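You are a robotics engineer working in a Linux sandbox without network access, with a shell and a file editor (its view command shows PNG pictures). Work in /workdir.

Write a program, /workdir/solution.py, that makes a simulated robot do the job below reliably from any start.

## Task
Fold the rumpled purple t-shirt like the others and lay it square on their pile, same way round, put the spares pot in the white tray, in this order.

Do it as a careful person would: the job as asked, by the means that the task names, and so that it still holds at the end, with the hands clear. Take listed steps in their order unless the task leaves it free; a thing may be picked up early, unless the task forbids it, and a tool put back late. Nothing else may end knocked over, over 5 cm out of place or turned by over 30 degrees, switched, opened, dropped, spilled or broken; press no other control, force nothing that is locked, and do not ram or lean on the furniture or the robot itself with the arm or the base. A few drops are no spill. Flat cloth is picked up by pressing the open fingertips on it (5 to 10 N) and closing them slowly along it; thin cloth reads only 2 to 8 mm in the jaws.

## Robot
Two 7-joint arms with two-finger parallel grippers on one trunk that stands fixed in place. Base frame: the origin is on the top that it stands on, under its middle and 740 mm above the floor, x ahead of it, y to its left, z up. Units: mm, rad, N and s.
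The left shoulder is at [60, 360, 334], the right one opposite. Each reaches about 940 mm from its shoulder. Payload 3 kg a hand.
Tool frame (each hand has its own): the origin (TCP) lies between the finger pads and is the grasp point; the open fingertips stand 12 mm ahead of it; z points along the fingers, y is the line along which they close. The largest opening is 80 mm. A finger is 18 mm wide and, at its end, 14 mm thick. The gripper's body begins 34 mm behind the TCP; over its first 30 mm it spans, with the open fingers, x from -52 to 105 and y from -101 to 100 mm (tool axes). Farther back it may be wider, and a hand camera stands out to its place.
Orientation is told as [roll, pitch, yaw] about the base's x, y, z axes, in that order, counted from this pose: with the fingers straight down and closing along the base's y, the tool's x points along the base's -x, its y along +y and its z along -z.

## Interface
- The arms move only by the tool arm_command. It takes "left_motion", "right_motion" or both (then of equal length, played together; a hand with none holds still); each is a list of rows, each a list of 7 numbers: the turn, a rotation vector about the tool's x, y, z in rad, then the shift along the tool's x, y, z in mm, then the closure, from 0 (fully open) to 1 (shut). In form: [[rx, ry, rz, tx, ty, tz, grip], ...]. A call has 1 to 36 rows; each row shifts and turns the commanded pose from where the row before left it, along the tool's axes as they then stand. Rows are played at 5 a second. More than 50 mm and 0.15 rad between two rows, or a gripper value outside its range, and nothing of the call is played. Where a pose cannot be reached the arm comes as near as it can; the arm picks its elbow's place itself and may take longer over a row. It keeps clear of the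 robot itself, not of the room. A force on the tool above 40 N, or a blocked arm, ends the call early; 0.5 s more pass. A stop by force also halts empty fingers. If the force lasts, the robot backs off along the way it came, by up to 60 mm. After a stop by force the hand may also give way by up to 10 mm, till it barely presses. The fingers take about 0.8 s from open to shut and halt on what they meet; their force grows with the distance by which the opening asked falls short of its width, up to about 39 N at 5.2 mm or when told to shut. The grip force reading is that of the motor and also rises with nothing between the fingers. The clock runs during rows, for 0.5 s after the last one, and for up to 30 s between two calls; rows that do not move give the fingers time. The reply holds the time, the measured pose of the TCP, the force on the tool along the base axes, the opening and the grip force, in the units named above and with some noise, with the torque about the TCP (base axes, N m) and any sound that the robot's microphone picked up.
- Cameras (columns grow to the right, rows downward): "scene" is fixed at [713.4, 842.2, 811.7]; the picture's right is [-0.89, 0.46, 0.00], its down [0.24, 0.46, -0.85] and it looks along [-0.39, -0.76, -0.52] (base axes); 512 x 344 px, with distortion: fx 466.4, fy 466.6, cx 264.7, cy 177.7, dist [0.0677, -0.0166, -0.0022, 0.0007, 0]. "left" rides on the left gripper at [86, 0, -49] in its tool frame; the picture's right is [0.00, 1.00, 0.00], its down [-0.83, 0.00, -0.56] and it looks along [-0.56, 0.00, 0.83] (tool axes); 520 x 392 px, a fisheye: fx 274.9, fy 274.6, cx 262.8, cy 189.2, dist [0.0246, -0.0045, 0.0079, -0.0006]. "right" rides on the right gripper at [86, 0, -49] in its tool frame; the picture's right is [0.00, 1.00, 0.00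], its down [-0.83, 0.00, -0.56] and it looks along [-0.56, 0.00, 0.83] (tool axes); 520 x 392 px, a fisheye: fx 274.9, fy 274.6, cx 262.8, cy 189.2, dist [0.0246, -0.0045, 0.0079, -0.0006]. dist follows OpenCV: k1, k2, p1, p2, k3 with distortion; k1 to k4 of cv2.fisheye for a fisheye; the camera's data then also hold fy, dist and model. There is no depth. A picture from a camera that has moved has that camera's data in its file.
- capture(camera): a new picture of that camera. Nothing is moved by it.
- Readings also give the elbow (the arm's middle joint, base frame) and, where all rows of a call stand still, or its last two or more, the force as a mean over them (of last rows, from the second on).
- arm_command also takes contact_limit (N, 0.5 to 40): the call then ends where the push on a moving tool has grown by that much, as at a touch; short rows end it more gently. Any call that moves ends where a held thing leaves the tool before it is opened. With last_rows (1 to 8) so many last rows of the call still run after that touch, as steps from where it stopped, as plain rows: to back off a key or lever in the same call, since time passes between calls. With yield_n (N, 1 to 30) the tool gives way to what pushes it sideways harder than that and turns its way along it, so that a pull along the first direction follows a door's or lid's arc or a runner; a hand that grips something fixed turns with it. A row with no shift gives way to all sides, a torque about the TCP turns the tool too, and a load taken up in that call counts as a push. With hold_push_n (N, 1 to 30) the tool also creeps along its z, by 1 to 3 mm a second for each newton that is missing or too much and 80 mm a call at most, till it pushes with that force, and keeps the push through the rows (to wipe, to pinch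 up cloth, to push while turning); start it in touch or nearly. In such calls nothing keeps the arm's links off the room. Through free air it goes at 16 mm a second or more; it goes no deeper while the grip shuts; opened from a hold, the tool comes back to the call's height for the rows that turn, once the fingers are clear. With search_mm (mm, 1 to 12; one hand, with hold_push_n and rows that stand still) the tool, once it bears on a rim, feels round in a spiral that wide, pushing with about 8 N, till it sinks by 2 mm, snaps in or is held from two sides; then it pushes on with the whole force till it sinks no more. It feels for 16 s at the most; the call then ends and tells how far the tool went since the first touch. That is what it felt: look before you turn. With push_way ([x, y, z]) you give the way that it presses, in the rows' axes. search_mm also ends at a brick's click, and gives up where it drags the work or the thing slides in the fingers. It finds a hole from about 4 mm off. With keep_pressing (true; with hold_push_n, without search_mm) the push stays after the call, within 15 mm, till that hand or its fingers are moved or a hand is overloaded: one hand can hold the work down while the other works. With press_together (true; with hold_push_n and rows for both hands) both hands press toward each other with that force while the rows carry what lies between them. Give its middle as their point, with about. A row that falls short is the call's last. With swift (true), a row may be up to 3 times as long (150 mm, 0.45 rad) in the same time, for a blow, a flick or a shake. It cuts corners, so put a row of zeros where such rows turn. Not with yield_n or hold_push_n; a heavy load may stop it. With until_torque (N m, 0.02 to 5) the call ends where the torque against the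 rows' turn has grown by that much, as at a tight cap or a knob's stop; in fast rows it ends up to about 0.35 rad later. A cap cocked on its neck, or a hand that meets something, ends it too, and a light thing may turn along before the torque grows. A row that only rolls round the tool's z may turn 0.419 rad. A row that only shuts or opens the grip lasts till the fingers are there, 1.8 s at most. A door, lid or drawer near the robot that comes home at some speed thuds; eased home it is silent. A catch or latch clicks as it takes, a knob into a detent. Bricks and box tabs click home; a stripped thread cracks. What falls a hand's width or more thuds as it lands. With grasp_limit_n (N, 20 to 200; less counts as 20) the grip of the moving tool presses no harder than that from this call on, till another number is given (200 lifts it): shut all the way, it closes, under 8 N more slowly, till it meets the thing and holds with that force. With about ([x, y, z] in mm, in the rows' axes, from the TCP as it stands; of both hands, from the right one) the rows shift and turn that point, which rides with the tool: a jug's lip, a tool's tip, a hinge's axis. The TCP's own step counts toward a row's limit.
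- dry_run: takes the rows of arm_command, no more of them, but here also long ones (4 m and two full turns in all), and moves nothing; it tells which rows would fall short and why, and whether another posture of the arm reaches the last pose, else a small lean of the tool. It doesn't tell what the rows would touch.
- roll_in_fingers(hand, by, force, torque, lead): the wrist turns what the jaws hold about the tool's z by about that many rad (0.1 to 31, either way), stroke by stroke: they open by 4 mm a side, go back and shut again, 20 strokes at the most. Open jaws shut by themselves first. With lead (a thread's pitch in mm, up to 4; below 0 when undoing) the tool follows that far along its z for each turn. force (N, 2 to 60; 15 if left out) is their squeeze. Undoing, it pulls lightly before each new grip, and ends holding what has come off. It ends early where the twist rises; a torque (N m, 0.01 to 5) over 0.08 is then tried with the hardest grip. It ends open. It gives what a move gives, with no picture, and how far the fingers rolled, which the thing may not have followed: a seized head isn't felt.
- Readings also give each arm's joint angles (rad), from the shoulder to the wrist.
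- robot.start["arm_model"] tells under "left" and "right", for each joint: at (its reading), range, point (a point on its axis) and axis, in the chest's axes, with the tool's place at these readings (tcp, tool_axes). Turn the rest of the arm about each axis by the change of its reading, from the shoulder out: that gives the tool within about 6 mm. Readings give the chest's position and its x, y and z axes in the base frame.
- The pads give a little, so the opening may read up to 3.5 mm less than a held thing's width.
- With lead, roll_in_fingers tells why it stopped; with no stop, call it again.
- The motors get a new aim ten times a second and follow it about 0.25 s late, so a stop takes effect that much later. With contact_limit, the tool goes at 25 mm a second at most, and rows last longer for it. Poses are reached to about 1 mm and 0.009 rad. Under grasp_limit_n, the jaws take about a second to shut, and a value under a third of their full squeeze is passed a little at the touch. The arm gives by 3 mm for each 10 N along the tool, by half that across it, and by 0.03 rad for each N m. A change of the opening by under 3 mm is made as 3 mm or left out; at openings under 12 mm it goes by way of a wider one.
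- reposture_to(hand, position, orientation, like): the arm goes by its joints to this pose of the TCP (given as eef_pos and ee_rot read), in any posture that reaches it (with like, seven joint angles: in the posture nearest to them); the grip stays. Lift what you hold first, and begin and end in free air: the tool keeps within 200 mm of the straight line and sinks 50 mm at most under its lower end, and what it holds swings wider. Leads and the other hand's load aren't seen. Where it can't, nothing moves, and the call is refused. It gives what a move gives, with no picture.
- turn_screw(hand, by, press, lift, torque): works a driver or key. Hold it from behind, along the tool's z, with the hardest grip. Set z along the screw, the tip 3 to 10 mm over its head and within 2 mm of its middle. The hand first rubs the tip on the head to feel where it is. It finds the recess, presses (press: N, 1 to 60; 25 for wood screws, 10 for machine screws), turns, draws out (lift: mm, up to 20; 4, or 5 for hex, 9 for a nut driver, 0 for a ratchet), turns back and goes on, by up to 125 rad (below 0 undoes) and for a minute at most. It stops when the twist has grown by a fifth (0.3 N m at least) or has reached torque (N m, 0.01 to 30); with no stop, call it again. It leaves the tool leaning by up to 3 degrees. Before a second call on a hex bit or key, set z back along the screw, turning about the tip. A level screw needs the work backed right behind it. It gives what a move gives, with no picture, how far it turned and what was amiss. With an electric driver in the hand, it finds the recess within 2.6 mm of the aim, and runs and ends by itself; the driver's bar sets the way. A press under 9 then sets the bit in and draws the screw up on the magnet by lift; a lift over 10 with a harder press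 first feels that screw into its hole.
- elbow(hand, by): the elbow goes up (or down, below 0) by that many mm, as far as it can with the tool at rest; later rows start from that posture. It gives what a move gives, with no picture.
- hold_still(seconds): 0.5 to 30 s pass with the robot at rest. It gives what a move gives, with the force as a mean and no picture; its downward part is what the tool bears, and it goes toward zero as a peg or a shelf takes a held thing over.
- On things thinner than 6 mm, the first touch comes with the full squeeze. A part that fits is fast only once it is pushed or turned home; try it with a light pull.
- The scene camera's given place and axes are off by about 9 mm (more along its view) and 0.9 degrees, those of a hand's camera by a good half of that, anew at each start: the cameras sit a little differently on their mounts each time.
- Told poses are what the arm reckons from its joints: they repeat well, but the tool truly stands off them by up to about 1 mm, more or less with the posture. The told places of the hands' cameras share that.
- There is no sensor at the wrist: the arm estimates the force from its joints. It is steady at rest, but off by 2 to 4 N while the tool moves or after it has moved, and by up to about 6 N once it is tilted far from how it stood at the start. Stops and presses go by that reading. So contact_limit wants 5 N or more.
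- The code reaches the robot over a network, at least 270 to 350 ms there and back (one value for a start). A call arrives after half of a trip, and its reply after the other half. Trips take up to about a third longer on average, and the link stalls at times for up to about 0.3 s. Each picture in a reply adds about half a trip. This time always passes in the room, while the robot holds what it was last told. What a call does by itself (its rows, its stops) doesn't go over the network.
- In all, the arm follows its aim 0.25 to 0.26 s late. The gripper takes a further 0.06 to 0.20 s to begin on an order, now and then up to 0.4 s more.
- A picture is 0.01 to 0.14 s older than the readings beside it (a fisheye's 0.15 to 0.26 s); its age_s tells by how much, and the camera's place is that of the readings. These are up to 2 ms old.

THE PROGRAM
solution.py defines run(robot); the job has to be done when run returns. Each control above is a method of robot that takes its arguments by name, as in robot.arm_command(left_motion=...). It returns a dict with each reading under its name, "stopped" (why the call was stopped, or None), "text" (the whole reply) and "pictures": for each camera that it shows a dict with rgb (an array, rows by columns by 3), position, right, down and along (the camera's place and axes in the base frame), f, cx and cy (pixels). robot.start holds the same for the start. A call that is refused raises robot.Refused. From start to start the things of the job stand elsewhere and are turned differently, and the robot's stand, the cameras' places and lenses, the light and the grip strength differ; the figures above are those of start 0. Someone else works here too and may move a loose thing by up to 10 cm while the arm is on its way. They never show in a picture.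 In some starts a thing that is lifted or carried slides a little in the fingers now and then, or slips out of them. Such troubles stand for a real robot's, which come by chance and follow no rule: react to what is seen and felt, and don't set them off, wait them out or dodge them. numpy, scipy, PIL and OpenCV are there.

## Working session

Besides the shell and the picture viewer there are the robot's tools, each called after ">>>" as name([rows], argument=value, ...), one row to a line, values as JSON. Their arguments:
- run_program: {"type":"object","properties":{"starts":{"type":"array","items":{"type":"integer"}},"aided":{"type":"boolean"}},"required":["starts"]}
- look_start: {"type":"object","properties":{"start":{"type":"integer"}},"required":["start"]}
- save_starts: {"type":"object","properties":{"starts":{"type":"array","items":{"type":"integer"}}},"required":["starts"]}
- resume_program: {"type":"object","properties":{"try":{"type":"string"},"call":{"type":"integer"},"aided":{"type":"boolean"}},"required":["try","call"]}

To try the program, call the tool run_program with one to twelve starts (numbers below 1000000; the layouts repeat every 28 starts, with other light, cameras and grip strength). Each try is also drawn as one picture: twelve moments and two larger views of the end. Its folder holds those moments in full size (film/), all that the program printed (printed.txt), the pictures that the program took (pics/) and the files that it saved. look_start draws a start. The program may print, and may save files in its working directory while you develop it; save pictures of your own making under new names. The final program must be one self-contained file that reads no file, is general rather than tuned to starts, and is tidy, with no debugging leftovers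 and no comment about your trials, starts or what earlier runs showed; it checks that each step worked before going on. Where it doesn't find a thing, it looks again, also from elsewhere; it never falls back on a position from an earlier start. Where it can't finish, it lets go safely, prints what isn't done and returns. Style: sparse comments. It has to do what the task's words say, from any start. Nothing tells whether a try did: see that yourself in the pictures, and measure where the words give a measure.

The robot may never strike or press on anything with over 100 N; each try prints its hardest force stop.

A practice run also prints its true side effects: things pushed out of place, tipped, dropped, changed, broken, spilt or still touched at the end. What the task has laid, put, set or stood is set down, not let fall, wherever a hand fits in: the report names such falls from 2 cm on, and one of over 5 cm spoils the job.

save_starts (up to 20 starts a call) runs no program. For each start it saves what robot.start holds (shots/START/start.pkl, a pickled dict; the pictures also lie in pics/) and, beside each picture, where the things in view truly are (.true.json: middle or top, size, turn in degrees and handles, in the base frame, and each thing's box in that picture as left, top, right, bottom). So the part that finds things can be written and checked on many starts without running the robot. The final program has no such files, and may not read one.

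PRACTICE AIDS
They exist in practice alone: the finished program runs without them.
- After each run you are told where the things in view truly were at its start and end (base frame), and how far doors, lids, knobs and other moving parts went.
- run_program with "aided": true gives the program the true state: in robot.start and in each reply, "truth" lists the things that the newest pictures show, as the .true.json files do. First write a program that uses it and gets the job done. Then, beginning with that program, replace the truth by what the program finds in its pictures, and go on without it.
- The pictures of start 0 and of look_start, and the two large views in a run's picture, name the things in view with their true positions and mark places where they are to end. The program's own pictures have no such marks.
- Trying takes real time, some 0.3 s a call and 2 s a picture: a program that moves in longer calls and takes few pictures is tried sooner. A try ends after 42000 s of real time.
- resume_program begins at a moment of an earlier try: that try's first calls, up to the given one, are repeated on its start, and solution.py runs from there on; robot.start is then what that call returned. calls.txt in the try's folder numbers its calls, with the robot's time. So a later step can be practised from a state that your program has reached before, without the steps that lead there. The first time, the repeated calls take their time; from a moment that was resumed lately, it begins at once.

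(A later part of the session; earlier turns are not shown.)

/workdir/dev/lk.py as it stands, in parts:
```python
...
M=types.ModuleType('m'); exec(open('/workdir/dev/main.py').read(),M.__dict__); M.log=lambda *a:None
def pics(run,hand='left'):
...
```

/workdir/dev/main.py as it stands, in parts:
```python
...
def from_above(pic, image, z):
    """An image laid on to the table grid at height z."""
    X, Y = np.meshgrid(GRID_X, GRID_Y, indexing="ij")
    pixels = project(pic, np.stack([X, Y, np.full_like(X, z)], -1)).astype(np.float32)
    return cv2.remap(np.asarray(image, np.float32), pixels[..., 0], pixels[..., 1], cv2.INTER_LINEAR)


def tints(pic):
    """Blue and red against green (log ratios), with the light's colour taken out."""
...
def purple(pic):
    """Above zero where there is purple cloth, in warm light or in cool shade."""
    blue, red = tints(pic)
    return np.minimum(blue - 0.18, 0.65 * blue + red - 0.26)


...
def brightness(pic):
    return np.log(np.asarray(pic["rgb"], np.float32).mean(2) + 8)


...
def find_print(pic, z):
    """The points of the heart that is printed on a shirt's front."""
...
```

```bash
cd /workdir; sed -n 330,720p dev/main.py
```

```text
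    Near a known frame, two rims will do.
    """
    blue, red = tints(pic)
    pale = (np.abs(blue) < 0.2) & (np.abs(red) < 0.2)
    pale = cv2.erode(from_above(pic, pale * past_gripper(pic), 20), np.ones((9, 9))) > 0.9
    by_pot = cv2.dilate(from_above(pic, pink(blue, red), 20), np.ones((25, 25))) > 0.5
    level = cv2.GaussianBlur(from_above(pic, brightness(pic), 20), (0, 0), 1.3)
    slope = np.stack(np.gradient(level), -1) * pale[..., None]
    X, Y = np.meshgrid(GRID_X[::2], GRID_Y[::2], indexing="ij")

    def halved(image):
        return np.pad(cv2.resize(image.astype(np.float32), X.shape[::-1], interpolation=cv2.INTER_AREA), 45)

    def mean_at(image, offsets):
        corners = np.round(np.array(offsets) / 2).astype(int) + 45
        return sum(image[i:i + X.shape[0], j:j + X.shape[1]] for i, j in corners) / len(offsets)

    busy = halved((np.minimum(norm(slope, axis=2) / 0.02, 1) + ~pale) * ~by_pot)
    best, tray = 0.38 if near else 0.55, None
    for angle in [bearing(near.U)] if near else range(0, 180, 4):
        f, steps = Frame((0, 0), heading(angle)), np.linspace(-1, 1, 7)
        rim = halved(np.clip((np.abs(slope @ f.U) - np.abs(slope @ f.V)) / 0.015, -1, 1))
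        rim = cv2.GaussianBlur(rim, (0, 0), 1)
        sides = [mean_at(rim, [f.at(u, 34 * t) for t in steps]) for u in (-62, 62)]
        sides += [-mean_at(rim, [f.at(48 * t, v) for t in steps]) for v in (-47, 47)]
        if near:
            sides = [np.maximum(*sides[:2]), np.maximum(*sides[2:])]
        floor = mean_at(busy, [f.at(u, v) for u in (-32, 0, 32) for v in (-18, 0, 18)])
        score = (np.mean(sides, 0) + np.min(sides, 0) - floor) / 2
        if near:
            score *= np.hypot(X - near.origin[0], Y - near.origin[1]) < 12
        if score.max() > best:
            best, tray = score.max(), Frame((X.flat[score.argmax()], Y.flat[score.argmax()]), f.U)
    log("   tray", float(best), tray and tray.origin)  #D
    return tray


def largest_cloth(pic):
    found = contours(purple(pic) > 0)
    if not found or cv2.contourArea(found[0]) < 1500:
        raise Setback("no cloth hangs where it should")
    return found[0]


def lowest_ray(pic):
    """The line of sight to the lowest point of the shirt that hangs before a level camera.

    The hem's opening is too dark to show a colour, so dark patches count unless they reach down to the table.
    """
    grey = cv2.blur(np.asarray(pic["rgb"], np.float32).mean(2), (3, 3))
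    cloth = cv2.drawContours(np.zeros(grey.shape, np.uint8), [largest_cloth(pic)], 0, 1, -1)
    for patch in contours((grey < np.median(grey[cloth > 0]) + 40) & (cloth == 0))[:40]:
        if rays(pic, patch[:, 0].astype(float))[:, 2].min() > -0.12:
            cv2.drawContours(cloth, [patch], 0, 1, -1)
    lines = rays(pic, contours(cv2.morphologyEx(cloth, cv2.MORPH_OPEN, np.ones((3, 3))))[0][:, 0].astype(float))
    return pic["position"], unit(lines[lines[:, 2] < lines[:, 2].min() + 0.006].mean(0))


def tip_ray(pic, near):
    """The line of sight to the lower left corner of the sleeve that hangs over the table's edge."""
    outline = on_plane(pic, largest_cloth(pic)[:, 0].astype(float), near[0], 0)
    outline = outline[norm(outline - near, axis=1) < 90]
    if not len(outline):
        raise Setback("the sleeve does not hang over the table's edge")
    out = outline @ [0, 0.6, -0.8]
    return pic["position"], unit(outline[out > out.max() - 1].mean(0) - pic["position"])


def find_corner(pic, frame, z):
    """How far to the left the hanging packet's collar half reaches at its lower end."""
    outline = np.concatenate(contours(purple(pic) > 0)[:4] or [np.zeros((1, 1, 2))])[:, 0].astype(float)
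    outline = on_plane(pic, outline[rays(pic, outline)[:, 2] < -0.5], z)[:, :2]
    u, v = frame.of(outline)
    outline = outline[(np.abs(u) < 80) & (v < -30) & (v > -150)]
    if len(outline) > 20:
        return -frame.of(farthest(outline, -frame.V - 0.6 * frame.U))[1]


def crossing(lines):
    """The point nearest to some lines, and its greatest distance from them."""
    across = [np.eye(3) - np.outer(d, d) for _, d in lines]
    point = np.linalg.solve(sum(across), sum(A @ o for A, (o, _) in zip(across, lines)))
    return point, max(norm(A @ (point - o)) for A, (o, _) in zip(across, lines))


def calibrate(pics):
    """The camera's true seat on its mount: that under which its pictures agree about the landmarks."""
    def pixel(pic, place, z):
        return None if place is None else project(pic, [*place, z])

    def miss(pic, seen, point):
        d, w = rays(pic, seen), point - pic["position"]
        return (w - d * (d @ w)) / (1 + norm(w) / 400)

    def residuals(x, with_pot):
        r = [x[:3] / 4, x[3:6] / 0.007, [(x[10] - PILE_TOP) / 4]]
        for pic, (pot, heart, edge) in zip(pics, marks):
            pic = remounted(pic, x)
            if pot is not None and with_pot:
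                r.append(miss(pic, pot, np.array([*x[6:8], POT_MIDDLE])))
            if heart is not None:
                r.append(miss(pic, heart, x[8:11]))
            if edge is not None:
                r.append((on_plane(pic, edge, 0)[:, 0] - x[11]) / np.sqrt(len(edge) / 2))
        return np.concatenate(r)

    marks = []
    for pic in pics:
        edge = find_edge(pic)
        marks.append((pixel(pic, find_pot(pic), POT_MIDDLE), pixel(pic, find_heart(pic), PILE_TOP),
                      None if edge is None else project(pic, edge)))
    for with_pot in (True, False):
        x = np.array([0.0] * 6 + [*pics[0]["position"][:2]] * 2 + [PILE_TOP, pics[0]["position"][0]])
        for loss in ("linear", "soft_l1"):
            x = least_squares(residuals, x, loss=loss, f_scale=1.5, x_scale=[5] * 3 + [0.01] * 3 + [50] * 6,
                              args=(with_pot,)).x
        log("   calibrate", x[:3], np.degrees(x[3:6]), x[6:], float(np.abs(residuals(x, with_pot)).max()), ["".join("-+"[m is not None] for m in k) for k in marks])  #D
        if np.abs(residuals(x, with_pot)).max() < 5:
            return x[:6]
    return np.zeros(6)


# ---------------------------------------------------------------- moving

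class Arms:
    def __init__(self, robot):
        self.robot, self.reply = robot, robot.start
        self.aim = {hand: self.measured(hand, 0.0) for hand in HANDS}
        self.mount = {hand: np.zeros(6) for hand in HANDS}

    def measured(self, hand, closure):
        rotation = Rot.from_euler("xyz", self.reply[hand + "_ee_rot"]).as_matrix() @ FINGERS_DOWN
        return np.array(self.reply[hand + "_eef_pos"], float), rotation, closure

    def place(self, hand):
        return self.aim[hand][0]

    def width(self, hand):
        return self.reply[hand + "_width"]

    def holds(self, hand):
        return self.aim[hand][2] == SHUT and self.width(hand) > 1.2

    def look(self, hand):
        reply = self.robot.capture(camera=hand)
        log("   look", hand, [(t.get("own_corners"), t.get("neck"), t.get("corners"), t.get("top_z")) for t in reply.get("truth") or [] if t["name"] == "purple t-shirt"])  #D
        return remounted(reply["pictures"][hand], self.mount[hand])

    def path(self, ways, step):
        at = {hand: self.aim[hand] for hand in HANDS if any(hand in way for way in ways)}
        path = []
        for way in ways:
            legs, rows = {}, way.get("rows", 1)
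            for hand, (p, R, g) in at.items():
                goal = (*way.get(hand, ()), None, None, None)
                q, Q, c = (old if new is None else new for old, new in zip((p, R, g), goal))
                twist = Rot.from_matrix(R.T @ Q).as_rotvec()
                legs[hand] = p, q - p, R, twist, c, g - c
                rows = max(rows, int(np.ceil(max(norm(q - p) / step, norm(twist) / 0.13))))
            for t in np.linspace(0, 1, rows + 1)[1:]:
                at = {hand: (p + t * shift, R @ Rot.from_rotvec(t * twist).as_matrix(), c + (1 - t) * back)
                      for hand, (p, shift, R, twist, c, back) in legs.items()}
                path.append(at)
        return path

    def go(self, *ways, step=45.0, **options):
        """Moves through ways, each {hand: (place, rotation, closure), "rows": least number of rows}.

        Parts that are None or left out stay. Returns whether a contact_limit ended the move.
        """
        path, resumes_left = self.path(ways, step) if any(ways) else [], 3
        while path:
            part, path, motions = path[:36], path[36:], {}
            held = [hand for hand in part[0] if self.holds(hand) and all(at[hand][2] == SHUT for at in part)]
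            for hand in part[0]:
                motions[hand + "_motion"] = rows_between([self.aim[hand]] + [at[hand] for at in part])
            self.reply = self.robot.arm_command(**motions, **options)
            ended = self.reply["stopped"] or ("out of reach" in self.reply["text"] and "out of reach")
            for hand, goal in part[-1].items():
                actual = self.measured(hand, goal[2])
                log(f"  {hand[0]} n={len(part)} t={self.reply['clock']}", actual[0], "off", actual[0] - goal[0], "w", self.width(hand), "F", self.reply[hand + "_force"], "q", np.round(self.reply[hand + "_joint angles"], 1))  #D
                drifted = abs(goal[0][2]) > 30 and norm(actual[0] - goal[0]) > 2.5
                self.aim[hand] = actual if ended or drifted else goal
            if ended:  #D
                log("   TEXT", ended, [l for l in self.reply["text"].split("\n") if "joints allow" not in l and not l.startswith(("left_", "right_", "chest", "clock"))])  #D
            if not all(self.holds(hand) for hand in held):
                raise Setback("what was held slipped from the fingers")
            if self.reply["stopped"] and "contact_limit" in options:
                return True
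            row = self.row_to_resume(len(part))
            if row and resumes_left:
                resumes_left -= 1
                self.aim.update({hand: self.measured(hand, goal[2]) for hand, goal in part[row - 1].items()})
                path = self.path([part[row - 1]], 15) + part[row:] + path
            elif self.reply["stopped"] or any(norm(self.place(hand) - at[0]) > 25 for hand, at in part[-1].items()):
                raise Blocked(f"a move ended early ({ended})")
        return False

    def row_to_resume(self, rows):
        """Where to go on after a passing jolt on the table top, or after the arms just failed to clear each other."""
        jolt = re.search(r"row (\d+) \((\w+) hand\): the force on the tool passed", self.reply["stopped"] or "")
        if jolt and 0 < self.place(jolt[2])[2] < 32 and norm(self.reply[jolt[2] + "_force"]) < 15:
            return int(jolt[1])
        near = re.search(r"row (\d+): the arm would meet the other arm; short by ([\d.]+) mm", self.reply["text"])
        if near and int(near[1]) < rows and float(near[2]) < 15 and not self.reply["stopped"]:
            return int(near[1]) + 1

    def reaches(self, hand, places, Q):
        rows = rows_between([self.aim[hand]] + [(p, Q, self.aim[hand][2]) for p in places])
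        return "every row is in reach" in self.robot.dry_run(**{hand + "_motion": rows})["text"]

    def settle(self, hand, p, Q, closure=None, swing=0.0):
        """Goes by the joints to a pose, with the wrist unwound and the elbow up or swung outward."""
        side, p = 1 if hand == "left" else -1, np.asarray(p, float)
        base = -side * np.arctan2(*(p - 210 * Q[:, 2] - SHOULDER[hand])[1::-1])
        roll = side * np.arctan2(-Q[0, 1], Q[1, 1])
        guess = [base - swing, swing / 2, swing, 2.1, -swing / 2, 1.3, base + roll - 2 * np.pi * (roll > 1.8)]
        like = joints_for(self.robot.start["arm_model"][hand], p - self.robot.start["chest position"], Q, guess)
        try:
            self.reply = self.robot.reposture_to(
                hand=hand, position=[float(x) for x in p], like=[float(x) for x in like],
                orientation=[float(x) for x in Rot.from_matrix(Q @ FINGERS_DOWN).as_euler("xyz")])
        except self.robot.Refused as refusal:
            raise Setback(f"a pose is out of reach ({refusal})") from None
        log(f"  {hand[0]} settle t={self.reply['clock']}", self.reply[hand + "_eef_pos"], "q", np.round(self.reply[hand + "_joint angles"], 1), "dev", float(np.abs(like - self.reply[hand + "_joint angles"]).max()), self.reply["stopped"])  #D
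        if self.reply["stopped"]:
            self.aim[hand] = self.measured(hand, self.aim[hand][2])
            raise Setback(f"a move ended early ({self.reply['stopped']})")
        self.aim[hand] = p, Q, self.aim[hand][2]
        if closure is not None and closure != self.aim[hand][2]:
            self.go({hand: (None, None, closure)})

    def pinch(self, spots, inward, z=12.3, slide=0.0):
        """Presses the open fingertips on the cloth and closes them; an empty hand tries again farther in."""
        ajar = {hand: self.aim[hand][2] for hand in spots}
        empty = list(spots)
        for deeper in (0, 7, 14):
            def level(height, rows):
                return {"rows": rows, **{hand: ([*(spots[hand] + deeper * inward), height],) for hand in empty}}
            try:
                self.go(level(42, 1), level(21, 2), level(z, 3),
                        {"rows": 6 if slide else 3,
                         **{hand: ([*(spots[hand] + (deeper + slide) * inward), z], None, SHUT) for hand in empty}})
            except Blocked:
                pass
            empty = [hand for hand in spots if not 2 < self.width(hand) < 16]
            if not empty:
                return
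            log("   EMPTY", empty)  #D
            self.go({hand: (self.place(hand) + 10 * UP, None, ajar[hand]) for hand in empty}, level(50, 2))
        self.go({hand: (None, None, ajar[hand]) for hand in spots},
                {hand: ([*spot, 130],) for hand, spot in spots.items()})
        raise Missed("the fingers caught no cloth")

    def release(self, away):
        """Opens the fingers and slips them off the cloth, each hand along its level direction."""
        def step(along, up, closure):
            return {hand: (self.place(hand) + [*(along * way), up], None, closure) for hand, way in away.items()}
        self.go(step(0, 2, 0.85), step(10, 9, 0.78), step(20, 22, 0.65), step(24, 38, 0.5))


# ---------------------------------------------------------------- the job

class Job:
    def __init__(self, robot):
        self.arms = Arms(robot)
        self.pile = self.heart = self.edge = self.side = self.end = self.axis = self.collar = None

    def at(self, x, y, z):
        """A place given from the table's front edge and from the pile's end of the free stretch."""
        return np.array([self.edge + x, self.end + y, z], float)

    def search(self, hand, find, spots, what):
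        for spot in spots:
            self.arms.settle(hand, *overhead(spot))
            found = find(self.arms.look(hand))
            if found is not None:
                return found
        raise Setback(f"{what} was not found")

    def shirt_outline(self, y, z, short=0):
        spots = [self.at(-111, y, 430), self.at(-90, y - 60, 470), self.at(-140, y + 40, 470)]
        return self.search("left", lambda pic: find_shirt(pic, self.side - short, z), spots, "the shirt")

    def survey(self):
        """Calibrates the hands' cameras and measures the pile, the table's edge and the free stretch."""
        arms = self.arms
        arms.go({hand: ([max(arms.place(hand)[0], 400), arms.place(hand)[1], 350], None, AJAR) for hand in HANDS},
                {"left": overhead([370, 200, 470], 6), "right": overhead([370, -300, 480], 6)})
        pics = {hand: [arms.look(hand)] for hand in HANDS}
        heart = find_heart(pics["left"][0])
        if heart is None:
            heart = self.search("left", find_heart, [[350, y, 450] for y in (450, 250, 50)], "the pile")
        y = heart[1]
        for left, right in ((([400, y - 150, 300], tool(-165, 5)), ([400, y - 745, 300], tool(165, 5))),
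                            (([440, y - 20, 300], tool(-80, 25, 10)), ([440, y - 785, 300], tool(80, 25, -5))),
                            (overhead([heart[0] + 50, y, 400]), overhead([360, y - 740, 420]))):
            arms.go({"left": left, "right": right})
            for hand in HANDS:
                pics[hand].append(arms.look(hand))
        for hand in HANDS:
            arms.mount[hand] = calibrate(pics[hand])
            pics[hand] = [remounted(pic, arms.mount[hand]) for pic in pics[hand]]
        edges = [edge for edge in map(find_edge, pics["left"] + pics["right"]) if edge is not None]
        if not edges:
            edges = [self.search("left", find_edge, [[380, y - k, 400] for k in (100, 300)], "the table's edge")]
        self.edge = np.median(np.concatenate(edges)[:, 0])
        self.measure_pile(heart)
        self.side = self.pile.origin[1] - 97
        tray, pot = find_tray(pics["right"][-1]), find_pot(pics["right"][-1])
        things = [tray.at(u, v)[1] for u in (-62, 62) for v in (-47, 47)] if tray else []
        things += [pot[1] + 19] if pot is not None and pot[0] > 150 else []
        self.end = self.side - np.clip(self.side - 460 - max(things, default=self.side), 5, 15)
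        log("survey edge", self.edge, "pile", self.pile.origin, self.pile.U, "side", self.side, "end", self.end, "pot", pot, "mount", {h: m.tolist() for h, m in arms.mount.items()})  #D

    def measure_pile(self, near):
        def find(pic):
            heart, pile = find_heart(pic), find_pile(pic)
            log("   pile", heart, pile and (pile[0].origin.round(1), round(pile[1]), round(pile[2])))  #D
            if heart is not None and self.pile and norm(heart - self.heart) < 6:
                return self.pile, self.heart
            return pile and (pile[0], heart)
        spots = [[near[0] + x, near[1] + y, z] for x, y, z in ((50, 0, 400), (80, -40, 470), (20, 40, 470))]
        self.pile, self.heart = self.search("left", find, spots, "the pile")

    def hang(self):
        """Lifts the shirt by a sleeve, so that the opposite corner of the hem hangs lowest."""
        arms = self.arms
        arms.settle("right", self.at(89, -705, 280), tool(90, 20, 30), 0.0)
        spots = [self.at(-101, -260, 430), self.at(-81, -420, 380), self.at(-141, -160, 430)]
        corner, inward = self.search("left", lambda pic: find_cuff(find_shirt(pic, self.side)), spots, "a sleeve")[0]
        Q = pointing(-UP, np.array([*inward, 0]) * (1 if inward[1] > 0 else -1))
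        arms.go({"left": ([*(corner + 14 * inward), 170], Q)})
        outline = find_shirt(arms.look("left"), self.side)
        cuff = find_cuff(outline)
        log("cuff", corner, inward, cuff and cuff[0][0], outline is not None and farthest(outline, -inward))  #D
        if cuff and norm(cuff[0][0] - corner) < 30:
            corner, inward = cuff[0]
        elif outline is None or norm(farthest(outline, -inward) - corner) > 15:
            raise Missed("the sleeve is not where it was")
        spot = corner + 14 * inward
        arms.go({"left": ([*spot, 90],)})
        arms.pinch({"left": spot}, inward)
        top = np.array([self.edge - 81, max(self.end - 340, -100), 660])
        arms.go({"left": ([*spot, 150],)}, {"left": (top, tool(-90, 0, -30))})

    def take_hem(self):
        arms, top, lines = self.arms, self.arms.place("left"), []
        for azimuth, lean, away, z in ((55, 60, 180, 190), (0, 70, 130, 204)):
            place = [*(top[:2] + away * heading(azimuth - 90)), z]
            arms.go({"right": (place, turn(UP, azimuth) @ tool(90, 0, lean), 0.0)})
            lines.append(lowest_ray(arms.look("right")))
        corner, doubt = crossing(lines)
        log("lowest", corner, doubt)  #D
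        if doubt > 12 or norm((corner - top)[:2]) > 110:
            raise Missed("the shirt's lowest corner was not found")
        if not 440 < top[2] - corner[2] < 560:
            raise Setback("the shirt does not hang by its diagonal")
        grip = corner + 16 * UP
        arms.go({"right": (grip - [0, 70, 0], tool(90, 0, 90))}, {"right": (grip,), "rows": 3},
                {"right": (None, None, SHUT)})
        if not arms.holds("right"):
            arms.go({"right": (None, None, 0.0)}, {"right": (grip + [40, -150, 30], tool(90, 0, 70))})
            raise Missed("the hem was missed")

    def lay_diagonal(self):
        """Lays the shirt down between the hands, which leaves the other sleeve on the far side."""
        arms = self.arms
        half = norm(arms.place("left") - arms.place("right")) / 2 - 4
        start = (arms.place("left") + arms.place("right")) / 2
        slant = half * np.array([0, *heading(15)])
        ways = []
        for t in np.linspace(0, 1, 5)[1:]:
            middle = start + t * (self.at(-41, -445, 330) + slant - start)
            line = half * np.array([0, *heading(90 - 75 * t)])
            ways.append({"left": (middle + line, tool(-90, 30 * t, -30 * (1 - t))),
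                         "right": (middle - line, tool(90, 30 * t, 90 * (1 - t)))})
        arms.go(*ways)
        arms.go({hand: (arms.place(hand) - 60 * UP,) for hand in HANDS},
                {hand: within_reach(hand, arms.place(hand) - [150, 0, 190], yaw, 30)
                 for hand, yaw in zip(HANDS, (-90, 90))},
                {"left": within_reach("left", self.at(-241, -220, 130), -90, 30),
                 "right": within_reach("right", self.at(-251, -445, 80), 90, 25)}, step=40)
        arms.go({"left": (None, None, AJAR)}, {"left": (arms.place("left") + [60, 0, 100],)})

    def take_sleeve(self):
        arms = self.arms
        for spot in (self.at(-101, -255, 420), self.at(-60, -230, 330)):
            arms.go({"left": overhead(spot)})
            cuff = find_cuff(find_shirt(arms.look("left"), self.side))
```

```bash
cd /workdir; sed -n 720,1080p dev/main.py
```

```text
            cuff = find_cuff(find_shirt(arms.look("left"), self.side))
            if cuff:
                break
        else:
            raise Setback("the second sleeve does not show")
        corner, inward = cuff[1]
        log("sleeve", corner, inward)  #D
        arms.go({"left": ([*(corner + 17 * inward), 100], tool(-90))})
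        arms.pinch({"left": corner + 17 * inward}, inward)

    def spread(self):
        """Hangs the shirt by one side, draws it over the edge on to the table and folds that side in."""
        arms = self.arms

        def both(xl, zl, xr, zr, pitch_l=30, pitch_r=20, yl=-83):
            return {"left": within_reach("left", self.at(xl, yl, zl), -90, pitch_l),
                    "right": within_reach("right", self.at(xr, -405, zr), 90, pitch_r)}
        arms.go({"left": ([*arms.place("left")[:2], 120],)},
                both(-21, 560, -21, 453), both(80, 530, 90, 423), both(89, 227, 104, 120))
        arms.go(both(-221, 227, -168, 120), both(-225, 135, -207, 34, 30, 20), step=35)
        arms.go(both(-174, 125, -201, 33, 25, 25, -90), both(-108, 82, -193, 31, 25, 25, -101),
                both(-62, 27, -184, 23, 15, 25, -108), step=25)
        arms.release({hand: heading(-10) for hand in HANDS})
        arms.go({"left": (arms.place("left") + 80 * UP,), "right": (self.at(-110, -440, 130),)})
        arms.settle("right", self.at(-1, -620, 220), tool(90, 10))

    def measure_shirt(self):
        """The spread shirt's frame, the far corner of its hem, and where the far fold is to run at hem and chest."""
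        outline = self.shirt_outline(-223, 4)
        hem = farthest(outline, heading(-50))
        along = 85.0
        for _ in range(3):
            neck = Frame(farthest(outline, heading(along - 12)), heading(along)).at(-4, -52)
            along = bearing(neck - hem) - bearing((SHIRT_LENGTH, SHIRT_HALF_WIDTH))
        shirt = Frame(neck, heading(along))
        u, v = shirt.of(outline)
        log("shirt neck", neck, "hem", hem, "diag", norm(neck - hem), "axis", bearing(shirt.U), "near v", [round(v[np.abs(u - k) < 10].min()) for k in range(-390, 0, 60) if (np.abs(u - k) < 10).any()])  #D
        if abs(norm(neck - hem) - np.hypot(SHIRT_LENGTH, SHIRT_HALF_WIDTH)) > 35 or abs(v.min() + 92) > 35:
            raise Setback("the shirt did not spread out flat")
        hem_fold, fold = (min(v[np.abs(u + k) < 25].min() + STRIP_WIDTH, 82) for k in (370, 80))
        return shirt, hem, hem_fold - TAPER, fold

    def take_tip(self, tip):
        """Grips the cuff that hangs over the table's edge near a guessed corner, and returns where."""
        arms, way = self.arms, unit([-0.7, -0.7, 0])
        steep, side, level = map(pointing, ([-0.5, -0.7, -0.4], [-0.35, -0.9, -0.25], [-0.5, -0.85, -0.1]))
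        for bite in (12, 18, 24):
            lines = []
            for offset, Q in (([121, 60, 125], steep), ([90, 10, 5], side), ([52, 28, 12], level)):
                arms.go({"left": (tip + offset, Q)})
                lines.append(tip_ray(arms.look("left"), tip))
            seen, doubt = crossing(lines)
            log("tip", tip, seen, float(doubt), [(o + d * (tip[0] - o[0]) / d[0]).round().tolist() for o, d in lines])  #D
            if doubt > 6 or abs(seen[0] - tip[0]) > 25:
                eye, sight = lines[1]
                seen = eye + sight * (tip[0] - eye[0]) / sight[0]
            grip = seen + [0, -14, bite]
            arms.go({"left": (grip - 70 * way, level)}, {"left": (grip + 3 * way, pointing(way)), "rows": 4},
                    {"left": (None, None, SHUT)})
            if arms.holds("left"):
                return grip
            arms.go({"left": (None, None, 0.0)}, {"left": (grip - 70 * way, level)}, {"left": (tip + [125, 30, 5],)})
        raise Setback("the hanging sleeve was missed")

    def fold_far_side(self):
        """Takes the sleeve that hangs over the table's edge and the hem's corner, and folds them in."""
        arms = self.arms
        shirt, hem, hem_fold, fold = self.measure_shirt()
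        flat = shirt.at(*SLEEVE_TIP)
        tip = np.array([self.edge + 9, flat[1], self.edge + 3 - flat[0]])
        corner = hem + 11 * shirt.U - 5 * shirt.V
        corner[0] = min(corner[0], self.edge + 3)
        arms.go({"left": ([tip[0] + 121, tip[1] + 85, 200], tool(40, 20), 0.0), "right": ([*corner, 90], tool(90), 0.62)})
        grip = self.take_tip(tip)
        try:
            arms.pinch({"right": corner}, unit(shirt.U - shirt.V))
        except Missed:
            raise Setback("the hem's corner was missed") from None

        def arc(angle, aside, higher=0):
            down, out = (-grip[2] - 12) * heading(angle)
            return np.array([self.edge + 3 + out, grip[1] + aside, higher - down])
        u, v = shirt.of(np.array([self.edge + 4 - grip[2], grip[1]]))
        v, last = 2 * fold + 31 - v, [-0.31, -0.85, -0.42]
        log("far fold", float(hem_fold), float(fold), "release", float(u), float(v))  #D

        def hem_at(share, z, pitch=0):
            place = corner + share * (shirt.at(-399, 2 * hem_fold - 100) - corner)
            return within_reach("right", np.array([*place, z]), 90, pitch, 60)
        arms.go({"left": (arc(10, 0),), "right": hem_at(0, 21)},
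                {"left": (arc(40, 0), pointing([-0.6, -0.8, 0], spin=25))},
                {"left": (arc(85, 0), pointing([-0.5, -0.85, -0.1], spin=65))},
                {"left": (arc(130, 3), pointing([-0.3, -0.9, -0.3], spin=110)), "right": hem_at(0.05, 27)},
                {"left": (arc(170, 14, 10), pointing(last, spin=155)), "right": hem_at(0.23, 38)},
                {"left": (shirt.at(u, 98, 124), pointing(last, spin=180)), "right": hem_at(0.47, 46)},
                {"left": (shirt.at(u, 49 + v / 2, 114), pointing(last, spin=198)), "right": hem_at(0.73, 41, -8)},
                {"left": (shirt.at(u, v, 82), pointing(last, spin=215)), "right": hem_at(1, 26, -15)},
                step=35)
        arms.go({"left": (None, None, 0.5)}, {"left": (arms.place("left") - 50 * unit(last),)})
        arms.release({"right": -shirt.V})
        arms.go({"left": (self.at(-31, -88, 220), pointing(last, spin=170), AJAR),
                 "right": (self.at(-41, -500, 140), tool(70, 10))})
        arms.settle("right", self.at(-21, -660, 220), tool(20, 10))

    def fold_in_half(self):
        """Takes the hem with both hands and lays it on the shoulders."""
        arms = self.arms
        outline = self.shirt_outline(-223, 8)
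        strip = Frame((0, 0), heading(90))
        for _ in range(3):
            u, v = strip.of(outline)
            bands = [(u > u.min() + 30) & (u < u.min() + 90), (u > u.max() - 120) & (u < u.max() - 60)]
            low, high = (strip.at(u[band].mean(), (v[band].min() + v[band].max()) / 2) for band in bands)
            strip = Frame(low, high - low)
        u, v = strip.of(outline)
        hem, top = u[np.abs(v) < 10].min(), u.max()
        log("strip", strip.origin, bearing(strip.U), "hem", hem, u.min(), "top", top, "sides", [(round(v[np.abs(u - k) < 10].min()), round(v[np.abs(u - k) < 10].max())) for k in np.arange(hem + 20, top - 20, 60)])  #D
        if abs(top - hem - SHIRT_LENGTH) > 45 or not 130 < np.ptp(v) < 235:
            raise Setback("the shirt's sides are not folded in")
        self.axis, self.collar = strip.U, strip.at(top, 0)
        far, near = sorted(HANDS, key=lambda hand: norm(SHOULDER[hand][:2] - strip.at(top / 2, 0)))
        sides = v[(u > hem + 12) & (u < hem + 40)]
        across = {near: sides.min() + 20, far: sides.max() - 15}
        across[near] += np.clip(SHOULDER[far][0] + 210 - strip.at(hem, across[near])[0], 0, 18)
        across[far] += np.clip(across[near] + 130 - across[far], 0, 7)
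        start = {hand: max(u[np.abs(v - across[hand]) < 6].min() + 15, hem + 7) for hand in HANDS}
        log("hem grips", across, start)  #D

        def both(share, z, closure=None, outward=0):
            goal = 2 * (top - FOLDED_LENGTH) - 8
            posture = {near: leaning(-strip.V, np.interp(share, (0.05, 0.7), (-12, 2))), far: leaning(strip.V, 30)}
            return {hand: (strip.at(u + share * (goal - 2 * u), across[hand] + outward, z), posture[hand], closure)
                    for hand, u in start.items()}
        above = both(0.25, 100)
        arms.settle(near, *above[near], swing=0.5)
        arms.settle(far, above[far][0] + [140, -70, 60], above[far][1])
        arms.go(both(0.15, 60, 0.45), both(0, 45), step=27)
        try:
            arms.pinch({hand: strip.at(start[hand], across[hand]) for hand in HANDS}, strip.U, 15.5)
            arms.go(both(0.05, 50), both(0.25, 100), both(0.52, 128), both(0.83, 95), both(1, 48), step=27)
            arms.go({hand: (None, None, 0.45) for hand in HANDS}, both(1, 90, outward=15))
        finally:
            if not any(arms.holds(hand) for hand in HANDS):
                arms.go({far: (arms.place(far) + [130, 0, 50],), near: (self.at(-140, -220, 110),)},
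                        {hand: (self.at(60 if hand == far else -110, y, 140),) for hand, y in zip(HANDS, (-110, -410))})

    def measure_packet(self):
        """The folded shirt's frame, from the middle of its fold, and its outline in that frame."""
        outline = self.shirt_outline(-160, 12, 15)
        packet = Frame(outline.mean(0), self.axis)
        u, v = packet.of(outline)
        sides = v[u < u.min() + 50]
        middle = (sides.min() + sides.max()) / 2
        packet = Frame(packet.at(u[np.abs(v - middle) < 60].min(), middle), self.axis)
        u, v = packet.of(outline)
        log("packet", packet.origin, "length", packet.of(self.collar)[0] + SLIP, "extent", u.min(), u.max(), "sides", [(round(v[np.abs(u - k) < 10].min()), round(v[np.abs(u - k) < 10].max())) for k in np.arange(20, u.max() - 10, 35)])  #D
        return packet, u, v

    def lay_on_pile(self):
        """Lifts the packet by its fold, lets it hang straight and lays it down the other way up, collar first."""
        arms = self.arms
        arms.settle("right", self.at(50, -400, 170), leaning(Frame((0, 0), self.axis).V, 35), 0.3)
        self.measure_pile(self.heart)
        packet, u, v = self.measure_packet()
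        length, spread = packet.of(self.collar)[0] + SLIP, max(np.ptp(v[u < 50]) / 2 - np.mean(INSET), 57)
        if abs(length - FOLDED_LENGTH) > 35 or not 170 < np.ptp(u) < 260 or not 140 < np.ptp(v) < 235:
            raise Setback("the shirt did not fold in half")
        aside = (INSET[0] - INSET[1]) / 2
        bite = {"left": u[np.abs(v - aside + spread) < 10].min() + 6, "right": u[np.abs(v - aside - spread) < 10].min()}
        middle, lead = (bite["left"] + bite["right"]) / 2, bite["left"] - bite["right"]
        pile, level = self.pile, PILE_TOP + length
        left_lean = np.interp(norm(packet.origin - SHOULDER["left"][:2]), (420, 540), (-10, 9))

        def pair(centre, along, pitch=0, lead=0, slope=0, lean=40, closure=None):
            """Both hands on the fold, the left leading along cloth that slopes from the vertical."""
            f = Frame((0, 0), along)
            P = turn(np.cross(UP, [*f.U, 0]), pitch)
            up, ahead = lead / 2 * heading(slope)
            centre, apart = centre + f.at(0, aside, 0), f.at(ahead, -spread, up)
            return {"left": (centre + apart, P @ leaning(-f.V, left_lean), closure),
                    "right": (centre - apart, P @ leaning(f.V, lean), closure)}
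        over = pair(packet.at(middle, 0, 80), packet.U, -8, lead, 90, closure=AJAR)
        arms.settle("left", over["left"][0] + [40, 0, 60], over["left"][1])
        arms.go(over)
        try:
            arms.pinch({hand: over[hand][0][:2] for hand in HANDS}, packet.U, 16.5, 22)
        except Missed:
            arms.go({"right": (self.at(50, -400, 170),)})
            raise
        rise, hanging = 0.0, Frame(pile.at(122, 255), heading(5))
        arms.go(pair(packet.at(middle + 30, 0, 50), packet.U, 0, lead, 90),
                pair(packet.at(55, 0, 150) + [40, 0, 0], heading(75)),
                pair(pile.at(135, 265, level + 6), heading(55), 10, rise))
        arms.go(pair(hanging.at(0, 0, level + 35), hanging.U, 10, rise), {"rows": 4})
        corner = find_corner(arms.look("left"), hanging, level + 35 - 190)
        short = 0 if corner is None else spread + np.mean(INSET) + 5 - corner
        rise += np.clip(0.5 * (short - np.clip(short, -3, 3)), -10, 10)
        log("hang lead", lead, "rise", rise, "corner", corner, "short", short, "spread", spread)  #D

        def laying(share, height, pitch, slope, lean, closure=None):
            centre = pile.at((share - 0.5) * length, 0, PILE_TOP + height * length)
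            return pair(centre, pile.U, pitch, rise, slope, lean, closure)
        arms.go(pair(pile.at(52, 85, level + 35), pile.U, 35, rise), laying(0.38, 1.11, 50, 0, 38),
                laying(0.11, 1.02, 60, 0, 38))
        arms.go(laying(0.11, 0.87, 60, 0, 38), laying(0.25, 0.74, 55, 10, 38), laying(0.53, 0.49, 48, 30, 38),
                laying(0.76, 0.28, 42, 50, 40), laying(0.885, 0.13, 38, 80, 40))
        arms.go({hand: (None, None, 0.55) for hand in HANDS}, laying(1.06, 0.3, 35, 80, 45),
                {"right": (pile.at(152, 285, 220),), "left": (pile.at(162, -35, 220), tool(-70, 35))})

    def check_pile(self):
        self.arms.settle("right", *overhead(self.at(-111, -640, 420)))
        spots = [self.pile.at(u, v, z) for u, v, z in ((65, 0, 410), (100, 40, 470))]
        pile, length, width = self.search("left", lambda pic: find_pile(pic, PILE_TOP + 18), spots, "the finished pile")
        log("final", pile.origin, pile.U, float(length), float(width), "from", self.pile.origin)  #D
        size = np.array([length - FOLDED_LENGTH, width - FOLDED_WIDTH])
        if norm(pile.origin - self.pile.origin) > 20 or pile.U @ self.pile.U < 0.98 or np.abs(size).max() > 25:
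            raise Setback("it does not lie square on the pile")

    def fold_shirt(self):
        """A missed grasp is repeated; after any other setback on the table, the folding starts afresh once."""
        def perform(*steps):
            for step in steps:
                log("STEP", step.__name__)  #D
                for _ in range(2):
                    with suppress(Missed):
                        step()
                        break
                    log("MISSED")  #D
                else:
                    step()
        folding = (self.hang, self.take_hem, self.lay_diagonal, self.take_sleeve, self.spread, self.fold_far_side,
                   self.fold_in_half)
        try:
            perform(*folding)
        except Setback as setback:
            print(f"Starting the shirt afresh, because {setback}.")
            self.let_go()
            perform(*folding)
        perform(self.lay_on_pile, self.check_pile)

    def look_for(self, find, what):
        spots = [(-111, -640, 420), (-171, -520, 480), (-171, -780, 480), (-91, -760, 380)]
        return self.search("right", find, [self.at(*spot) for spot in spots], what)

    def take_pot(self, pot):
        """Grips the pot, looking again on the way as it may be moved. Returns the height of the grip."""
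        arms = self.arms
        for _ in range(4):
            grip = np.array([*pot, POT_GRIP])
            nearer = grip + 5 * unit((SHOULDER["right"] - grip) * [1, 1, 0])
            choices = approaches(grip, (38, 44))[:16] + approaches(grip, (50,))[:8]
            Q = next((Q for Q in choices if arms.reaches("right", [grip - 110 * Q[:, 2], grip, nearer], Q)), choices[16])
            arms.settle("right", grip - 110 * Q[:, 2] + 15 * UP, Q, 0.0)
            seen = find_pot(arms.look("right"))
            log("pot", pot, seen, bearing(-Q[:2, 2]), float(np.degrees(np.arccos(-Q[2, 2]))))  #D
            if seen is None:
                raise Missed("the pot is not where it was")
            moved, pot = norm(seen - pot), seen
            if moved < 15:
                break
        arms.go({"right": ([*pot, POT_GRIP] - 55 * Q[:, 2],)})
        seen = find_pot(arms.look("right"))
        log("pot close", seen)  #D
        if seen is None or norm(seen - pot) > 12:
            raise Missed("the pot is not where it was")
        if arms.go({"right": ([*seen, POT_GRIP],), "rows": 4}, contact_limit=10):
            raise Missed("something is in the way of the pot")
        arms.go({"right": (None, None, SHUT)}, {"rows": 2}, grasp_limit_n=20)
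        if not 28 < arms.width("right") < 42:
            raise Missed("the pot was missed")
        return arms.place("right")[2]

    def carry_pot(self, tray):
        """Takes the pot low over the table, round the right arm's base, to above the tray."""
        start, Q0, _ = self.arms.aim["right"]
        goal = tray.at(0, 0, start[2] + 36)
        base, Q1 = SHOULDER["right"], approaches(goal, (38,))[0]
        (r0, a0), (r1, a1) = ((norm((p - base)[:2]), bearing(p - base)) for p in (start, goal))
        twist, ways = Rot.from_matrix(Q0.T @ Q1).as_rotvec(), []
        for t in np.linspace(0, 1, 9):
            radius = max(r0 + t * (r1 - r0), min(235, r0 + 400 * t, r1 + 400 * (1 - t)))
            place = base[:2] + radius * heading(a0 + t * (a1 - a0))
            z = np.interp(norm(place - tray.origin), (180, 230), (goal[2], start[2] + 14))
            ways.append({"right": ([*place, z], Q0 @ Rot.from_rotvec(t * twist).as_matrix())})
        self.arms.go(*ways, step=25)
        return ways

    def set_pot_down(self, z, leeway=np.inf):
        """Lowers the pot till it stands and lets go, unless it meets something more than the leeway above z."""
        arms = self.arms
        p, Q, _ = arms.aim["right"]
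        if arms.go({"right": ([*p[:2], z - 2],), "rows": 6}, contact_limit=6) and arms.place("right")[2] > z + leeway:
            arms.go({"right": (p,)})
            return False
        log("placed at", arms.reply["right_eef_pos"])  #D
        arms.go({"right": (None, None, AJAR)}, {"rows": 2})
        arms.go({"right": (arms.place("right") - 15 * Q[:, 2] + 25 * UP,), "rows": 3},
                {"right": (p - 90 * Q[:, 2] + 60 * UP,)})
        return True

    def stow_pot(self):
        arms, wary = self.arms, True
        for tries_left in range(5, -1, -1):
            tray, pot = self.look_for(find_tray, "the tray"), self.look_for(find_pot, "the pot")
            arms.settle("right", *overhead(tray.at(0, 0, 330)))
            tray = find_tray(arms.look("right")) or tray
            u, v = tray.of(pot)
            log("STEP pot", pot, tray.origin, u, v)  #D
            if abs(u) < 52 and abs(v) < 37:
                return
            if not tries_left:
                raise Setback("the pot could not be carried over")
            height = POT_GRIP
            try:
                height = self.take_pot(pot)
                ways = self.carry_pot(tray)
                if wary and not find_tray(arms.look("right"), tray) or not self.set_pot_down(height + 4, 10):
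                    wary = False
                    arms.go(*ways[::-1], step=25)
                    self.set_pot_down(height)
            except Setback as setback:
                log("SETBACK", setback)  #D
                p, Q, _ = arms.aim["right"]
                if arms.holds("right") and arms.width("right") > 28:
                    self.set_pot_down(height)
                else:
                    arms.go({"right": (None, None, 0.0)}, {"right": (p - 110 * Q[:, 2] + 30 * UP,)})

    def let_go(self):
        """Lowers what is held, opens the fingers and takes the hands up and apart."""
        arms = self.arms
        high = {hand: arms.place(hand) for hand in HANDS if arms.holds(hand) and arms.place(hand)[2] > 120}
        with suppress(Setback):
            arms.go({hand: ([min(x, self.edge - 120), y, 120],) for hand, (x, y, _) in high.items()}, contact_limit=12)
        for hand in sorted(HANDS, key=lambda hand: -arms.place(hand)[0]):
            p, Q, _ = arms.aim[hand]
            clear = np.array([self.edge + 135, p[1] + 30, p[2]]) if p[2] < 0 else p - 25 * Q[:, 2]
            with suppress(Setback):
                arms.go({hand: (p + 10 * UP, None, AJAR)}, {hand: (clear + 10 * UP,)},
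                        {hand: ([*clear[:2], max(clear[2] + 10, 90)],)})
            with suppress(Setback):
                arms.settle(hand, *overhead(self.at(-90, 40 if hand == "left" else -640, 450)))


def run(robot):
    job = Job(robot)
    try:
        job.survey()
    except Setback as setback:
        print(f"Not done: neither the shirt nor the pot, because {setback}.")
        return
    for task, name in ((job.fold_shirt, "folding the shirt on to the pile"), (job.stow_pot, "stowing the pot")):
        try:
            task()
            log("RESULT done", name)  #D
        except Setback as setback:
            log("RESULT FAILED", name, setback)  #D
            print(f"Not done: {name}, because {setback}.")
            job.let_go()
```

```bash
cd /workdir/dev; cat lk.py; echo ------; cat top.py; echo ------; cat fk7.py; echo -----; cat sub.py; echo ----; cat build.sh; ls ../runs | tail -30
```

```text
"""lk.py run_start step k [hand] : the k-th picture of a step with its purple mask."""
import sys,glob,re,types,numpy as np,cv2
sys.path.insert(0,'/workdir/dev'); import vz
M=types.ModuleType('m'); exec(open('/workdir/dev/main.py').read(),M.__dict__); M.log=lambda *a:None
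def pics(run,hand='left'):
    d='/workdir/runs/'+run; t=open(d+'/log.txt').read(); m=np.array(eval(re.search(r"mount (.*)",t)[1])[hand])
    F=[f for f in sorted(glob.glob(d+'/pics/*_%s.png'%hand)) if '/000_' not in f]; step=None; k=0; P={}
    for l in t.split('\n'):
        if l.startswith('STEP'): step=l[5:].split()[0]
        if 'look '+hand in l: P.setdefault(step,[]).append(F[k]); k+=1
    def get(step,k):
        p=vz.load(P[step][k]); return M.remounted({k:(np.array(v) if isinstance(v,list) else v) for k,v in p.items()},m)
    return get
def marked(p,name=''):
    im=p['rgb'][:,:,::-1].copy(); cv2.drawContours(im,M.contours(M.purple(p)>0)[:5],-1,(0,255,0),1); cv2.putText(im,name,(5,16),0,0.55,(0,0,255),2); return im
if __name__=='__main__':
    ims=[]
    for a in sys.argv[1:]:
        run,step,k,*h=a.split(':'); ims.append(marked(pics(run,*h)(step,int(k)),a))
    cv2.imwrite('/tmp/m.png',vz.tile(ims,min(3,len(ims))))
------
"""top.py try... : the last left picture over the pile, from above at two px a mm, with the pile's outline."""
import sys,glob,re,types,json,numpy as np,cv2
sys.path.insert(0,'/workdir/dev'); import vz
M=types.ModuleType('m'); exec(open('/workdir/dev/main.py').read(),M.__dict__); M.log=lambda *a:None
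ims=[]
for d in [x for a in sys.argv[1:] for x in sorted(glob.glob('/workdir/runs/'+(a if 'start' in a else a+'_start*')))]:
    t=open(d+'/log.txt').read(); m=np.array(eval(re.search(r"mount (.*)",t)[1])['left']); py=185 if float(re.search(r"side (\S+)",t)[1])<200 else 485
    p=vz.load(sorted(glob.glob(d+'/pics/*_left.png'))[-1]); p={k:(np.array(v) if isinstance(v,list) else v) for k,v in p.items()}
    im=vz.ortho(M.remounted(p,m),56,135,415,py-130,py+130,1.5,grid=False); im=np.clip((im/255.)**0.7*255,0,255).astype(np.uint8)
    s=im.shape[1]/260; cv2.rectangle(im,(int((130-94)*s),int((275-114-135)*s)),(int((130+94)*s),int((275+114-135)*s)),(0,255,0),1)
    cv2.putText(im,d.split('/')[-1],(5,16),0,0.55,(0,0,255),2); ims.append(im)
cv2.imwrite('/tmp/m.png',vz.tile(ims,min(4,len(ims))))
------
"""Clearances in fold_in_half against the hands' spacing."""
import fk3,sys,os,re
from fk3 import *
def job(n,seed):
    got={}; orig=fk3.module
    def module():
        M=orig(); P=M.Arms.pinch
        def pinch(s,spots,*a,**k):
            if len(spots)==2 and not got: got.update(spots)
            return P(s,spots,*a,**k)
        M.Arms.pinch=pinch; return M
    fk3.module=module; B,w=one(n,seed); fk3.module=orig
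    x=sorted(p[0] for p in got.values())
    return 'AB'[B],round(x[1]-x[0]),round(x[0]),round(got['left'][1]),n,' '.join('%s=%.0f(c%d)'%(v[1],v[0],v[2]) for (st,k),v in w.items() if st=='fold_in_half' and v[0]<(5 if 'table' in k or 'pile' in k or ':j' in k else 70 if 'arms' in k else 20))
if __name__=='__main__':
    from multiprocessing import Pool
    for r in sorted(Pool(2).starmap(job,[(n,s) for n in (0,2,3,9,13,17,25,4,7,14,19,22,24) for s in (0,1)])): print(*r)
-----
"""sub.py run_start 'code' [old=>new ...] : solution.py = main.py with substitutions, plus a tail."""
import sys,subprocess
subprocess.run(['python3','mktail.py',sys.argv[1],sys.argv[2]]); s=open('main.py').read()
for a in sys.argv[3:]:
    o,n=a.split('=>'); assert s.count(o)>=1,o; s=s.replace(o,n)
compile(s,'s','exec'); open('../solution.py','w').write(s+open('tail.py').read())
----
#!/bin/bash
# build.sh [tail.py] : development build; build.sh final : without the #D lines
cd /workdir/dev
if [ "$1" = final ]; then grep -v '#D$' main.py > ../solution.py; else cat main.py $1 > ../solution.py; fi
python3 -m py_compile ../solution.py && rm -rf ../__pycache__; wc -l ../solution.py
055_start60
055_start61
055_start62
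055_start63
055_start67
055_start68
055_start69
055_start70
055_start77
055_start78
056_start62
056_start63
056_start67
056_start68
056_start70
056_start71
056_start72
056_start73
057_start62
057_start67
057_start70
057_start72
057_start74
057_start76
057_start78
057_start79
057_start80
057_start81
057_start82
057_start83
```

```bash
cd /workdir/dev; cat show.sh; cat fin.py; cat quad.py; cat hemc.py; nproc; ls ../shots | wc -l; ls ../shots | head -50
```

```text
#!/bin/bash
# show.sh run : the key lines of each log
for d in /workdir/runs/$1_start*; do echo "== ${d##*_}  $(grep -c . $d/log.txt) $(cat $d/printed.txt | tr '\n' ' ' | cut -c1-300)"; grep -E "^(shirt|far fold|strip|hem grips|packet|hang lead|final|RESULT|MISSED|SETBACK|placed|   EMPTY|   TEXT|<run_path>|[A-Za-z]*Error)" $d/log.txt | sed -e 's/np.float64//g' -e 's/\(\.[0-9]\)[0-9]*/\1/g' | cut -c1-${W:-190}; done
"""fin.py run [starts]: strip, packet and finished pile of each try, from above and calibrated."""
import sys,glob,re,types,numpy as np,cv2
sys.path.insert(0,'/workdir/dev'); import vz
M=types.ModuleType('m'); exec(open('/workdir/dev/main.py').read(),M.__dict__); M.log=lambda *a:None
rows=[]
for d in sorted(glob.glob('/workdir/runs/%s_start*'%sys.argv[1])):
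    n=d.split('start')[1]
    if sys.argv[2:] and n not in sys.argv[2:]: continue
    t=open(d+'/log.txt').read(); m=np.array(eval(re.search(r"mount (.*)",t)[1])['left']); py=185 if float(re.search(r"side (\S+)",t)[1])<200 else 485
    F=sorted(glob.glob(d+'/pics/*_left.png'))[1:]; step=None; k=0; P={}
    for l in t.split('\n'):
        if l.startswith('STEP'): step=l[5:]
        if 'look left' in l: P.setdefault(step,[]).append(F[k]); k+=1
    ims=[]
    for st,i,z,box in(('fold_in_half',0,8,(170,470,py-580,py-80)),('lay_on_pile',1,14,(190,490,py-370,py-70)),('check_pile',0,55,(125,425,py-140,py+140))):
        if st in P:
            p=vz.load(P[st][i]); p={k:(np.array(v) if isinstance(v,list) else v) for k,v in p.items()}
            im=vz.ortho(M.remounted(p,m),z,*box,1.0,grid=False); im=np.clip((im/255.)**0.7*255,0,255).astype(np.uint8)
            if st=='check_pile': cv2.rectangle(im,(140-94,275-114-125),(140+94,275+114-125),(0,255,0),1)
        else: im=np.zeros((300,box[3]-box[2],3),np.uint8)
        ims.append(im)
    r=np.hstack(ims); cv2.putText(r,n,(5,20),0,0.7,(0,0,255),2); rows.append(r)
cv2.imwrite('/tmp/m.png',vz.tile(rows,1 if len(rows)<4 else 2))
"""quad.py run : the true corners of the finished shirt, from the pile's middle."""
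import sys,glob,re,numpy as np
for d in sorted(glob.glob('/workdir/runs/%s_start*'%sys.argv[1])):
    t=open(d+'/log.txt').read()
    if 'STEP check_pile' not in t: continue
    m=re.search(r"look left (\[\(.*\)\])",t[t.index('STEP check_pile'):])
    if not m: continue
    own,neck,c,top=eval(m[1])[0]; py=185 if float(re.search(r"side (\S+)",t)[1])<200 else 485
    c=np.array(c)[:,:2]-[276,py]; c=c[np.argsort(np.arctan2(c[:,1],c[:,0]))].astype(int)
    h=re.search(r"hang lead (\S+) rise (\S+) corner (\S+) .*spread (\S+)",t); f=re.search(r"final \[.*?\] \[.*?\] (\S+) (\S+)",t)
    print(d.split('/')[-1],c.tolist(),'top',top,'neck',neck[1]-py,'lead/rise/corner/spread',h and [round(float(x)) if x!='None' else x for x in h.groups()],'seen',f and f.groups())
"""hemc.py run : true hem corners and sleeve tips across the shirt, from its middle, at each stage."""
import sys,glob,re,numpy as np
for d in sorted(glob.glob('/workdir/runs/%s_start*'%sys.argv[1])):
    t=open(d+'/log.txt').read()
    if 'STEP check_pile' not in t or 'STEP fold_in_half' not in t: continue
    def truth(step,k=0): return np.array(eval(re.findall(r"look left (\[\(.*\)\])",t[t.index('STEP '+step):])[k])[0][0])
    s=re.search(r"strip (\[.*?\]) (\S+) hem (\S+) \S+ top (\S+) sides (.*)",t); o=np.array(eval(s[1])); a=np.radians(float(s[2])); U=np.array([np.cos(a),np.sin(a)]); V=np.array([U[1],-U[0]])
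    p=np.array(eval(re.search(r"packet (\[.*?\])",t)[1])); py=185 if float(re.search(r"side (\S+)",t)[1])<200 else 485
    A=truth('fold_in_half')[:,:2]-o; B=truth('lay_on_pile',1)[:,:2]-p; C=truth('check_pile')
    f=lambda x:np.round(x).astype(int).tolist()
    print(d[-2:],'strip',f(A@V),'hem w',eval(s[5])[0],'| packet',f(B@V),'u',f(B@U)[:2],'| final',f(py-C[:,1]),'z',f(C[:2,2]))
2
28
0
1
10
11
12
13
14
15
16
17
18
19
2
20
21
22
23
24
25
26
27
3
4
5
6
7
8
9
```

```bash
cd /workdir/dev; cat > fp.py <<'EOF'
"""fp.py : find_print variants on all pictures over the pile."""
import glob,sys,numpy as np,cv2
from lk import *
def variant(pic,z):
    level=M.purple(pic)
    cloth=M.from_above(pic,level>0.1,z)>0.5
    return cloth
if __name__=='__main__':
    ims=[]
    for run,step,k,z in (('057_start74','check_pile',0,59),('057_start74',None,3,41),('057_start76','check_pile',0,59),('057_start83','check_pile',0,59)):
        p=pics(run)(step,k); blue,red=M.tints(p); br=M.brightness(p)
        c=M.find_print(p,z)
        sl=(slice(150,520),slice(860+300,860+660)) if p['position'][1]>330 else (slice(150,520),slice(860,860+360))
        row=[M.from_above(p,p['rgb'][:,:,::-1],z)[sl]]
        for a,lo,hi in ((blue,-0.1,0.8),(red,-0.1,0.8),(blue-red,-0.2,0.6),(br,3.5,5.5)):
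            g=np.clip((M.from_above(p,a,z)[sl]-lo)/(hi-lo),0,1)*255
            row.append(cv2.applyColorMap(g.astype(np.uint8),cv2.COLORMAP_JET))
        ims.append(np.hstack([r.astype(np.uint8) for r in row]))
    cv2.imwrite('/tmp/m.png',np.vstack(ims))
EOF
python3 fp.py
```

```text
(no output)
```

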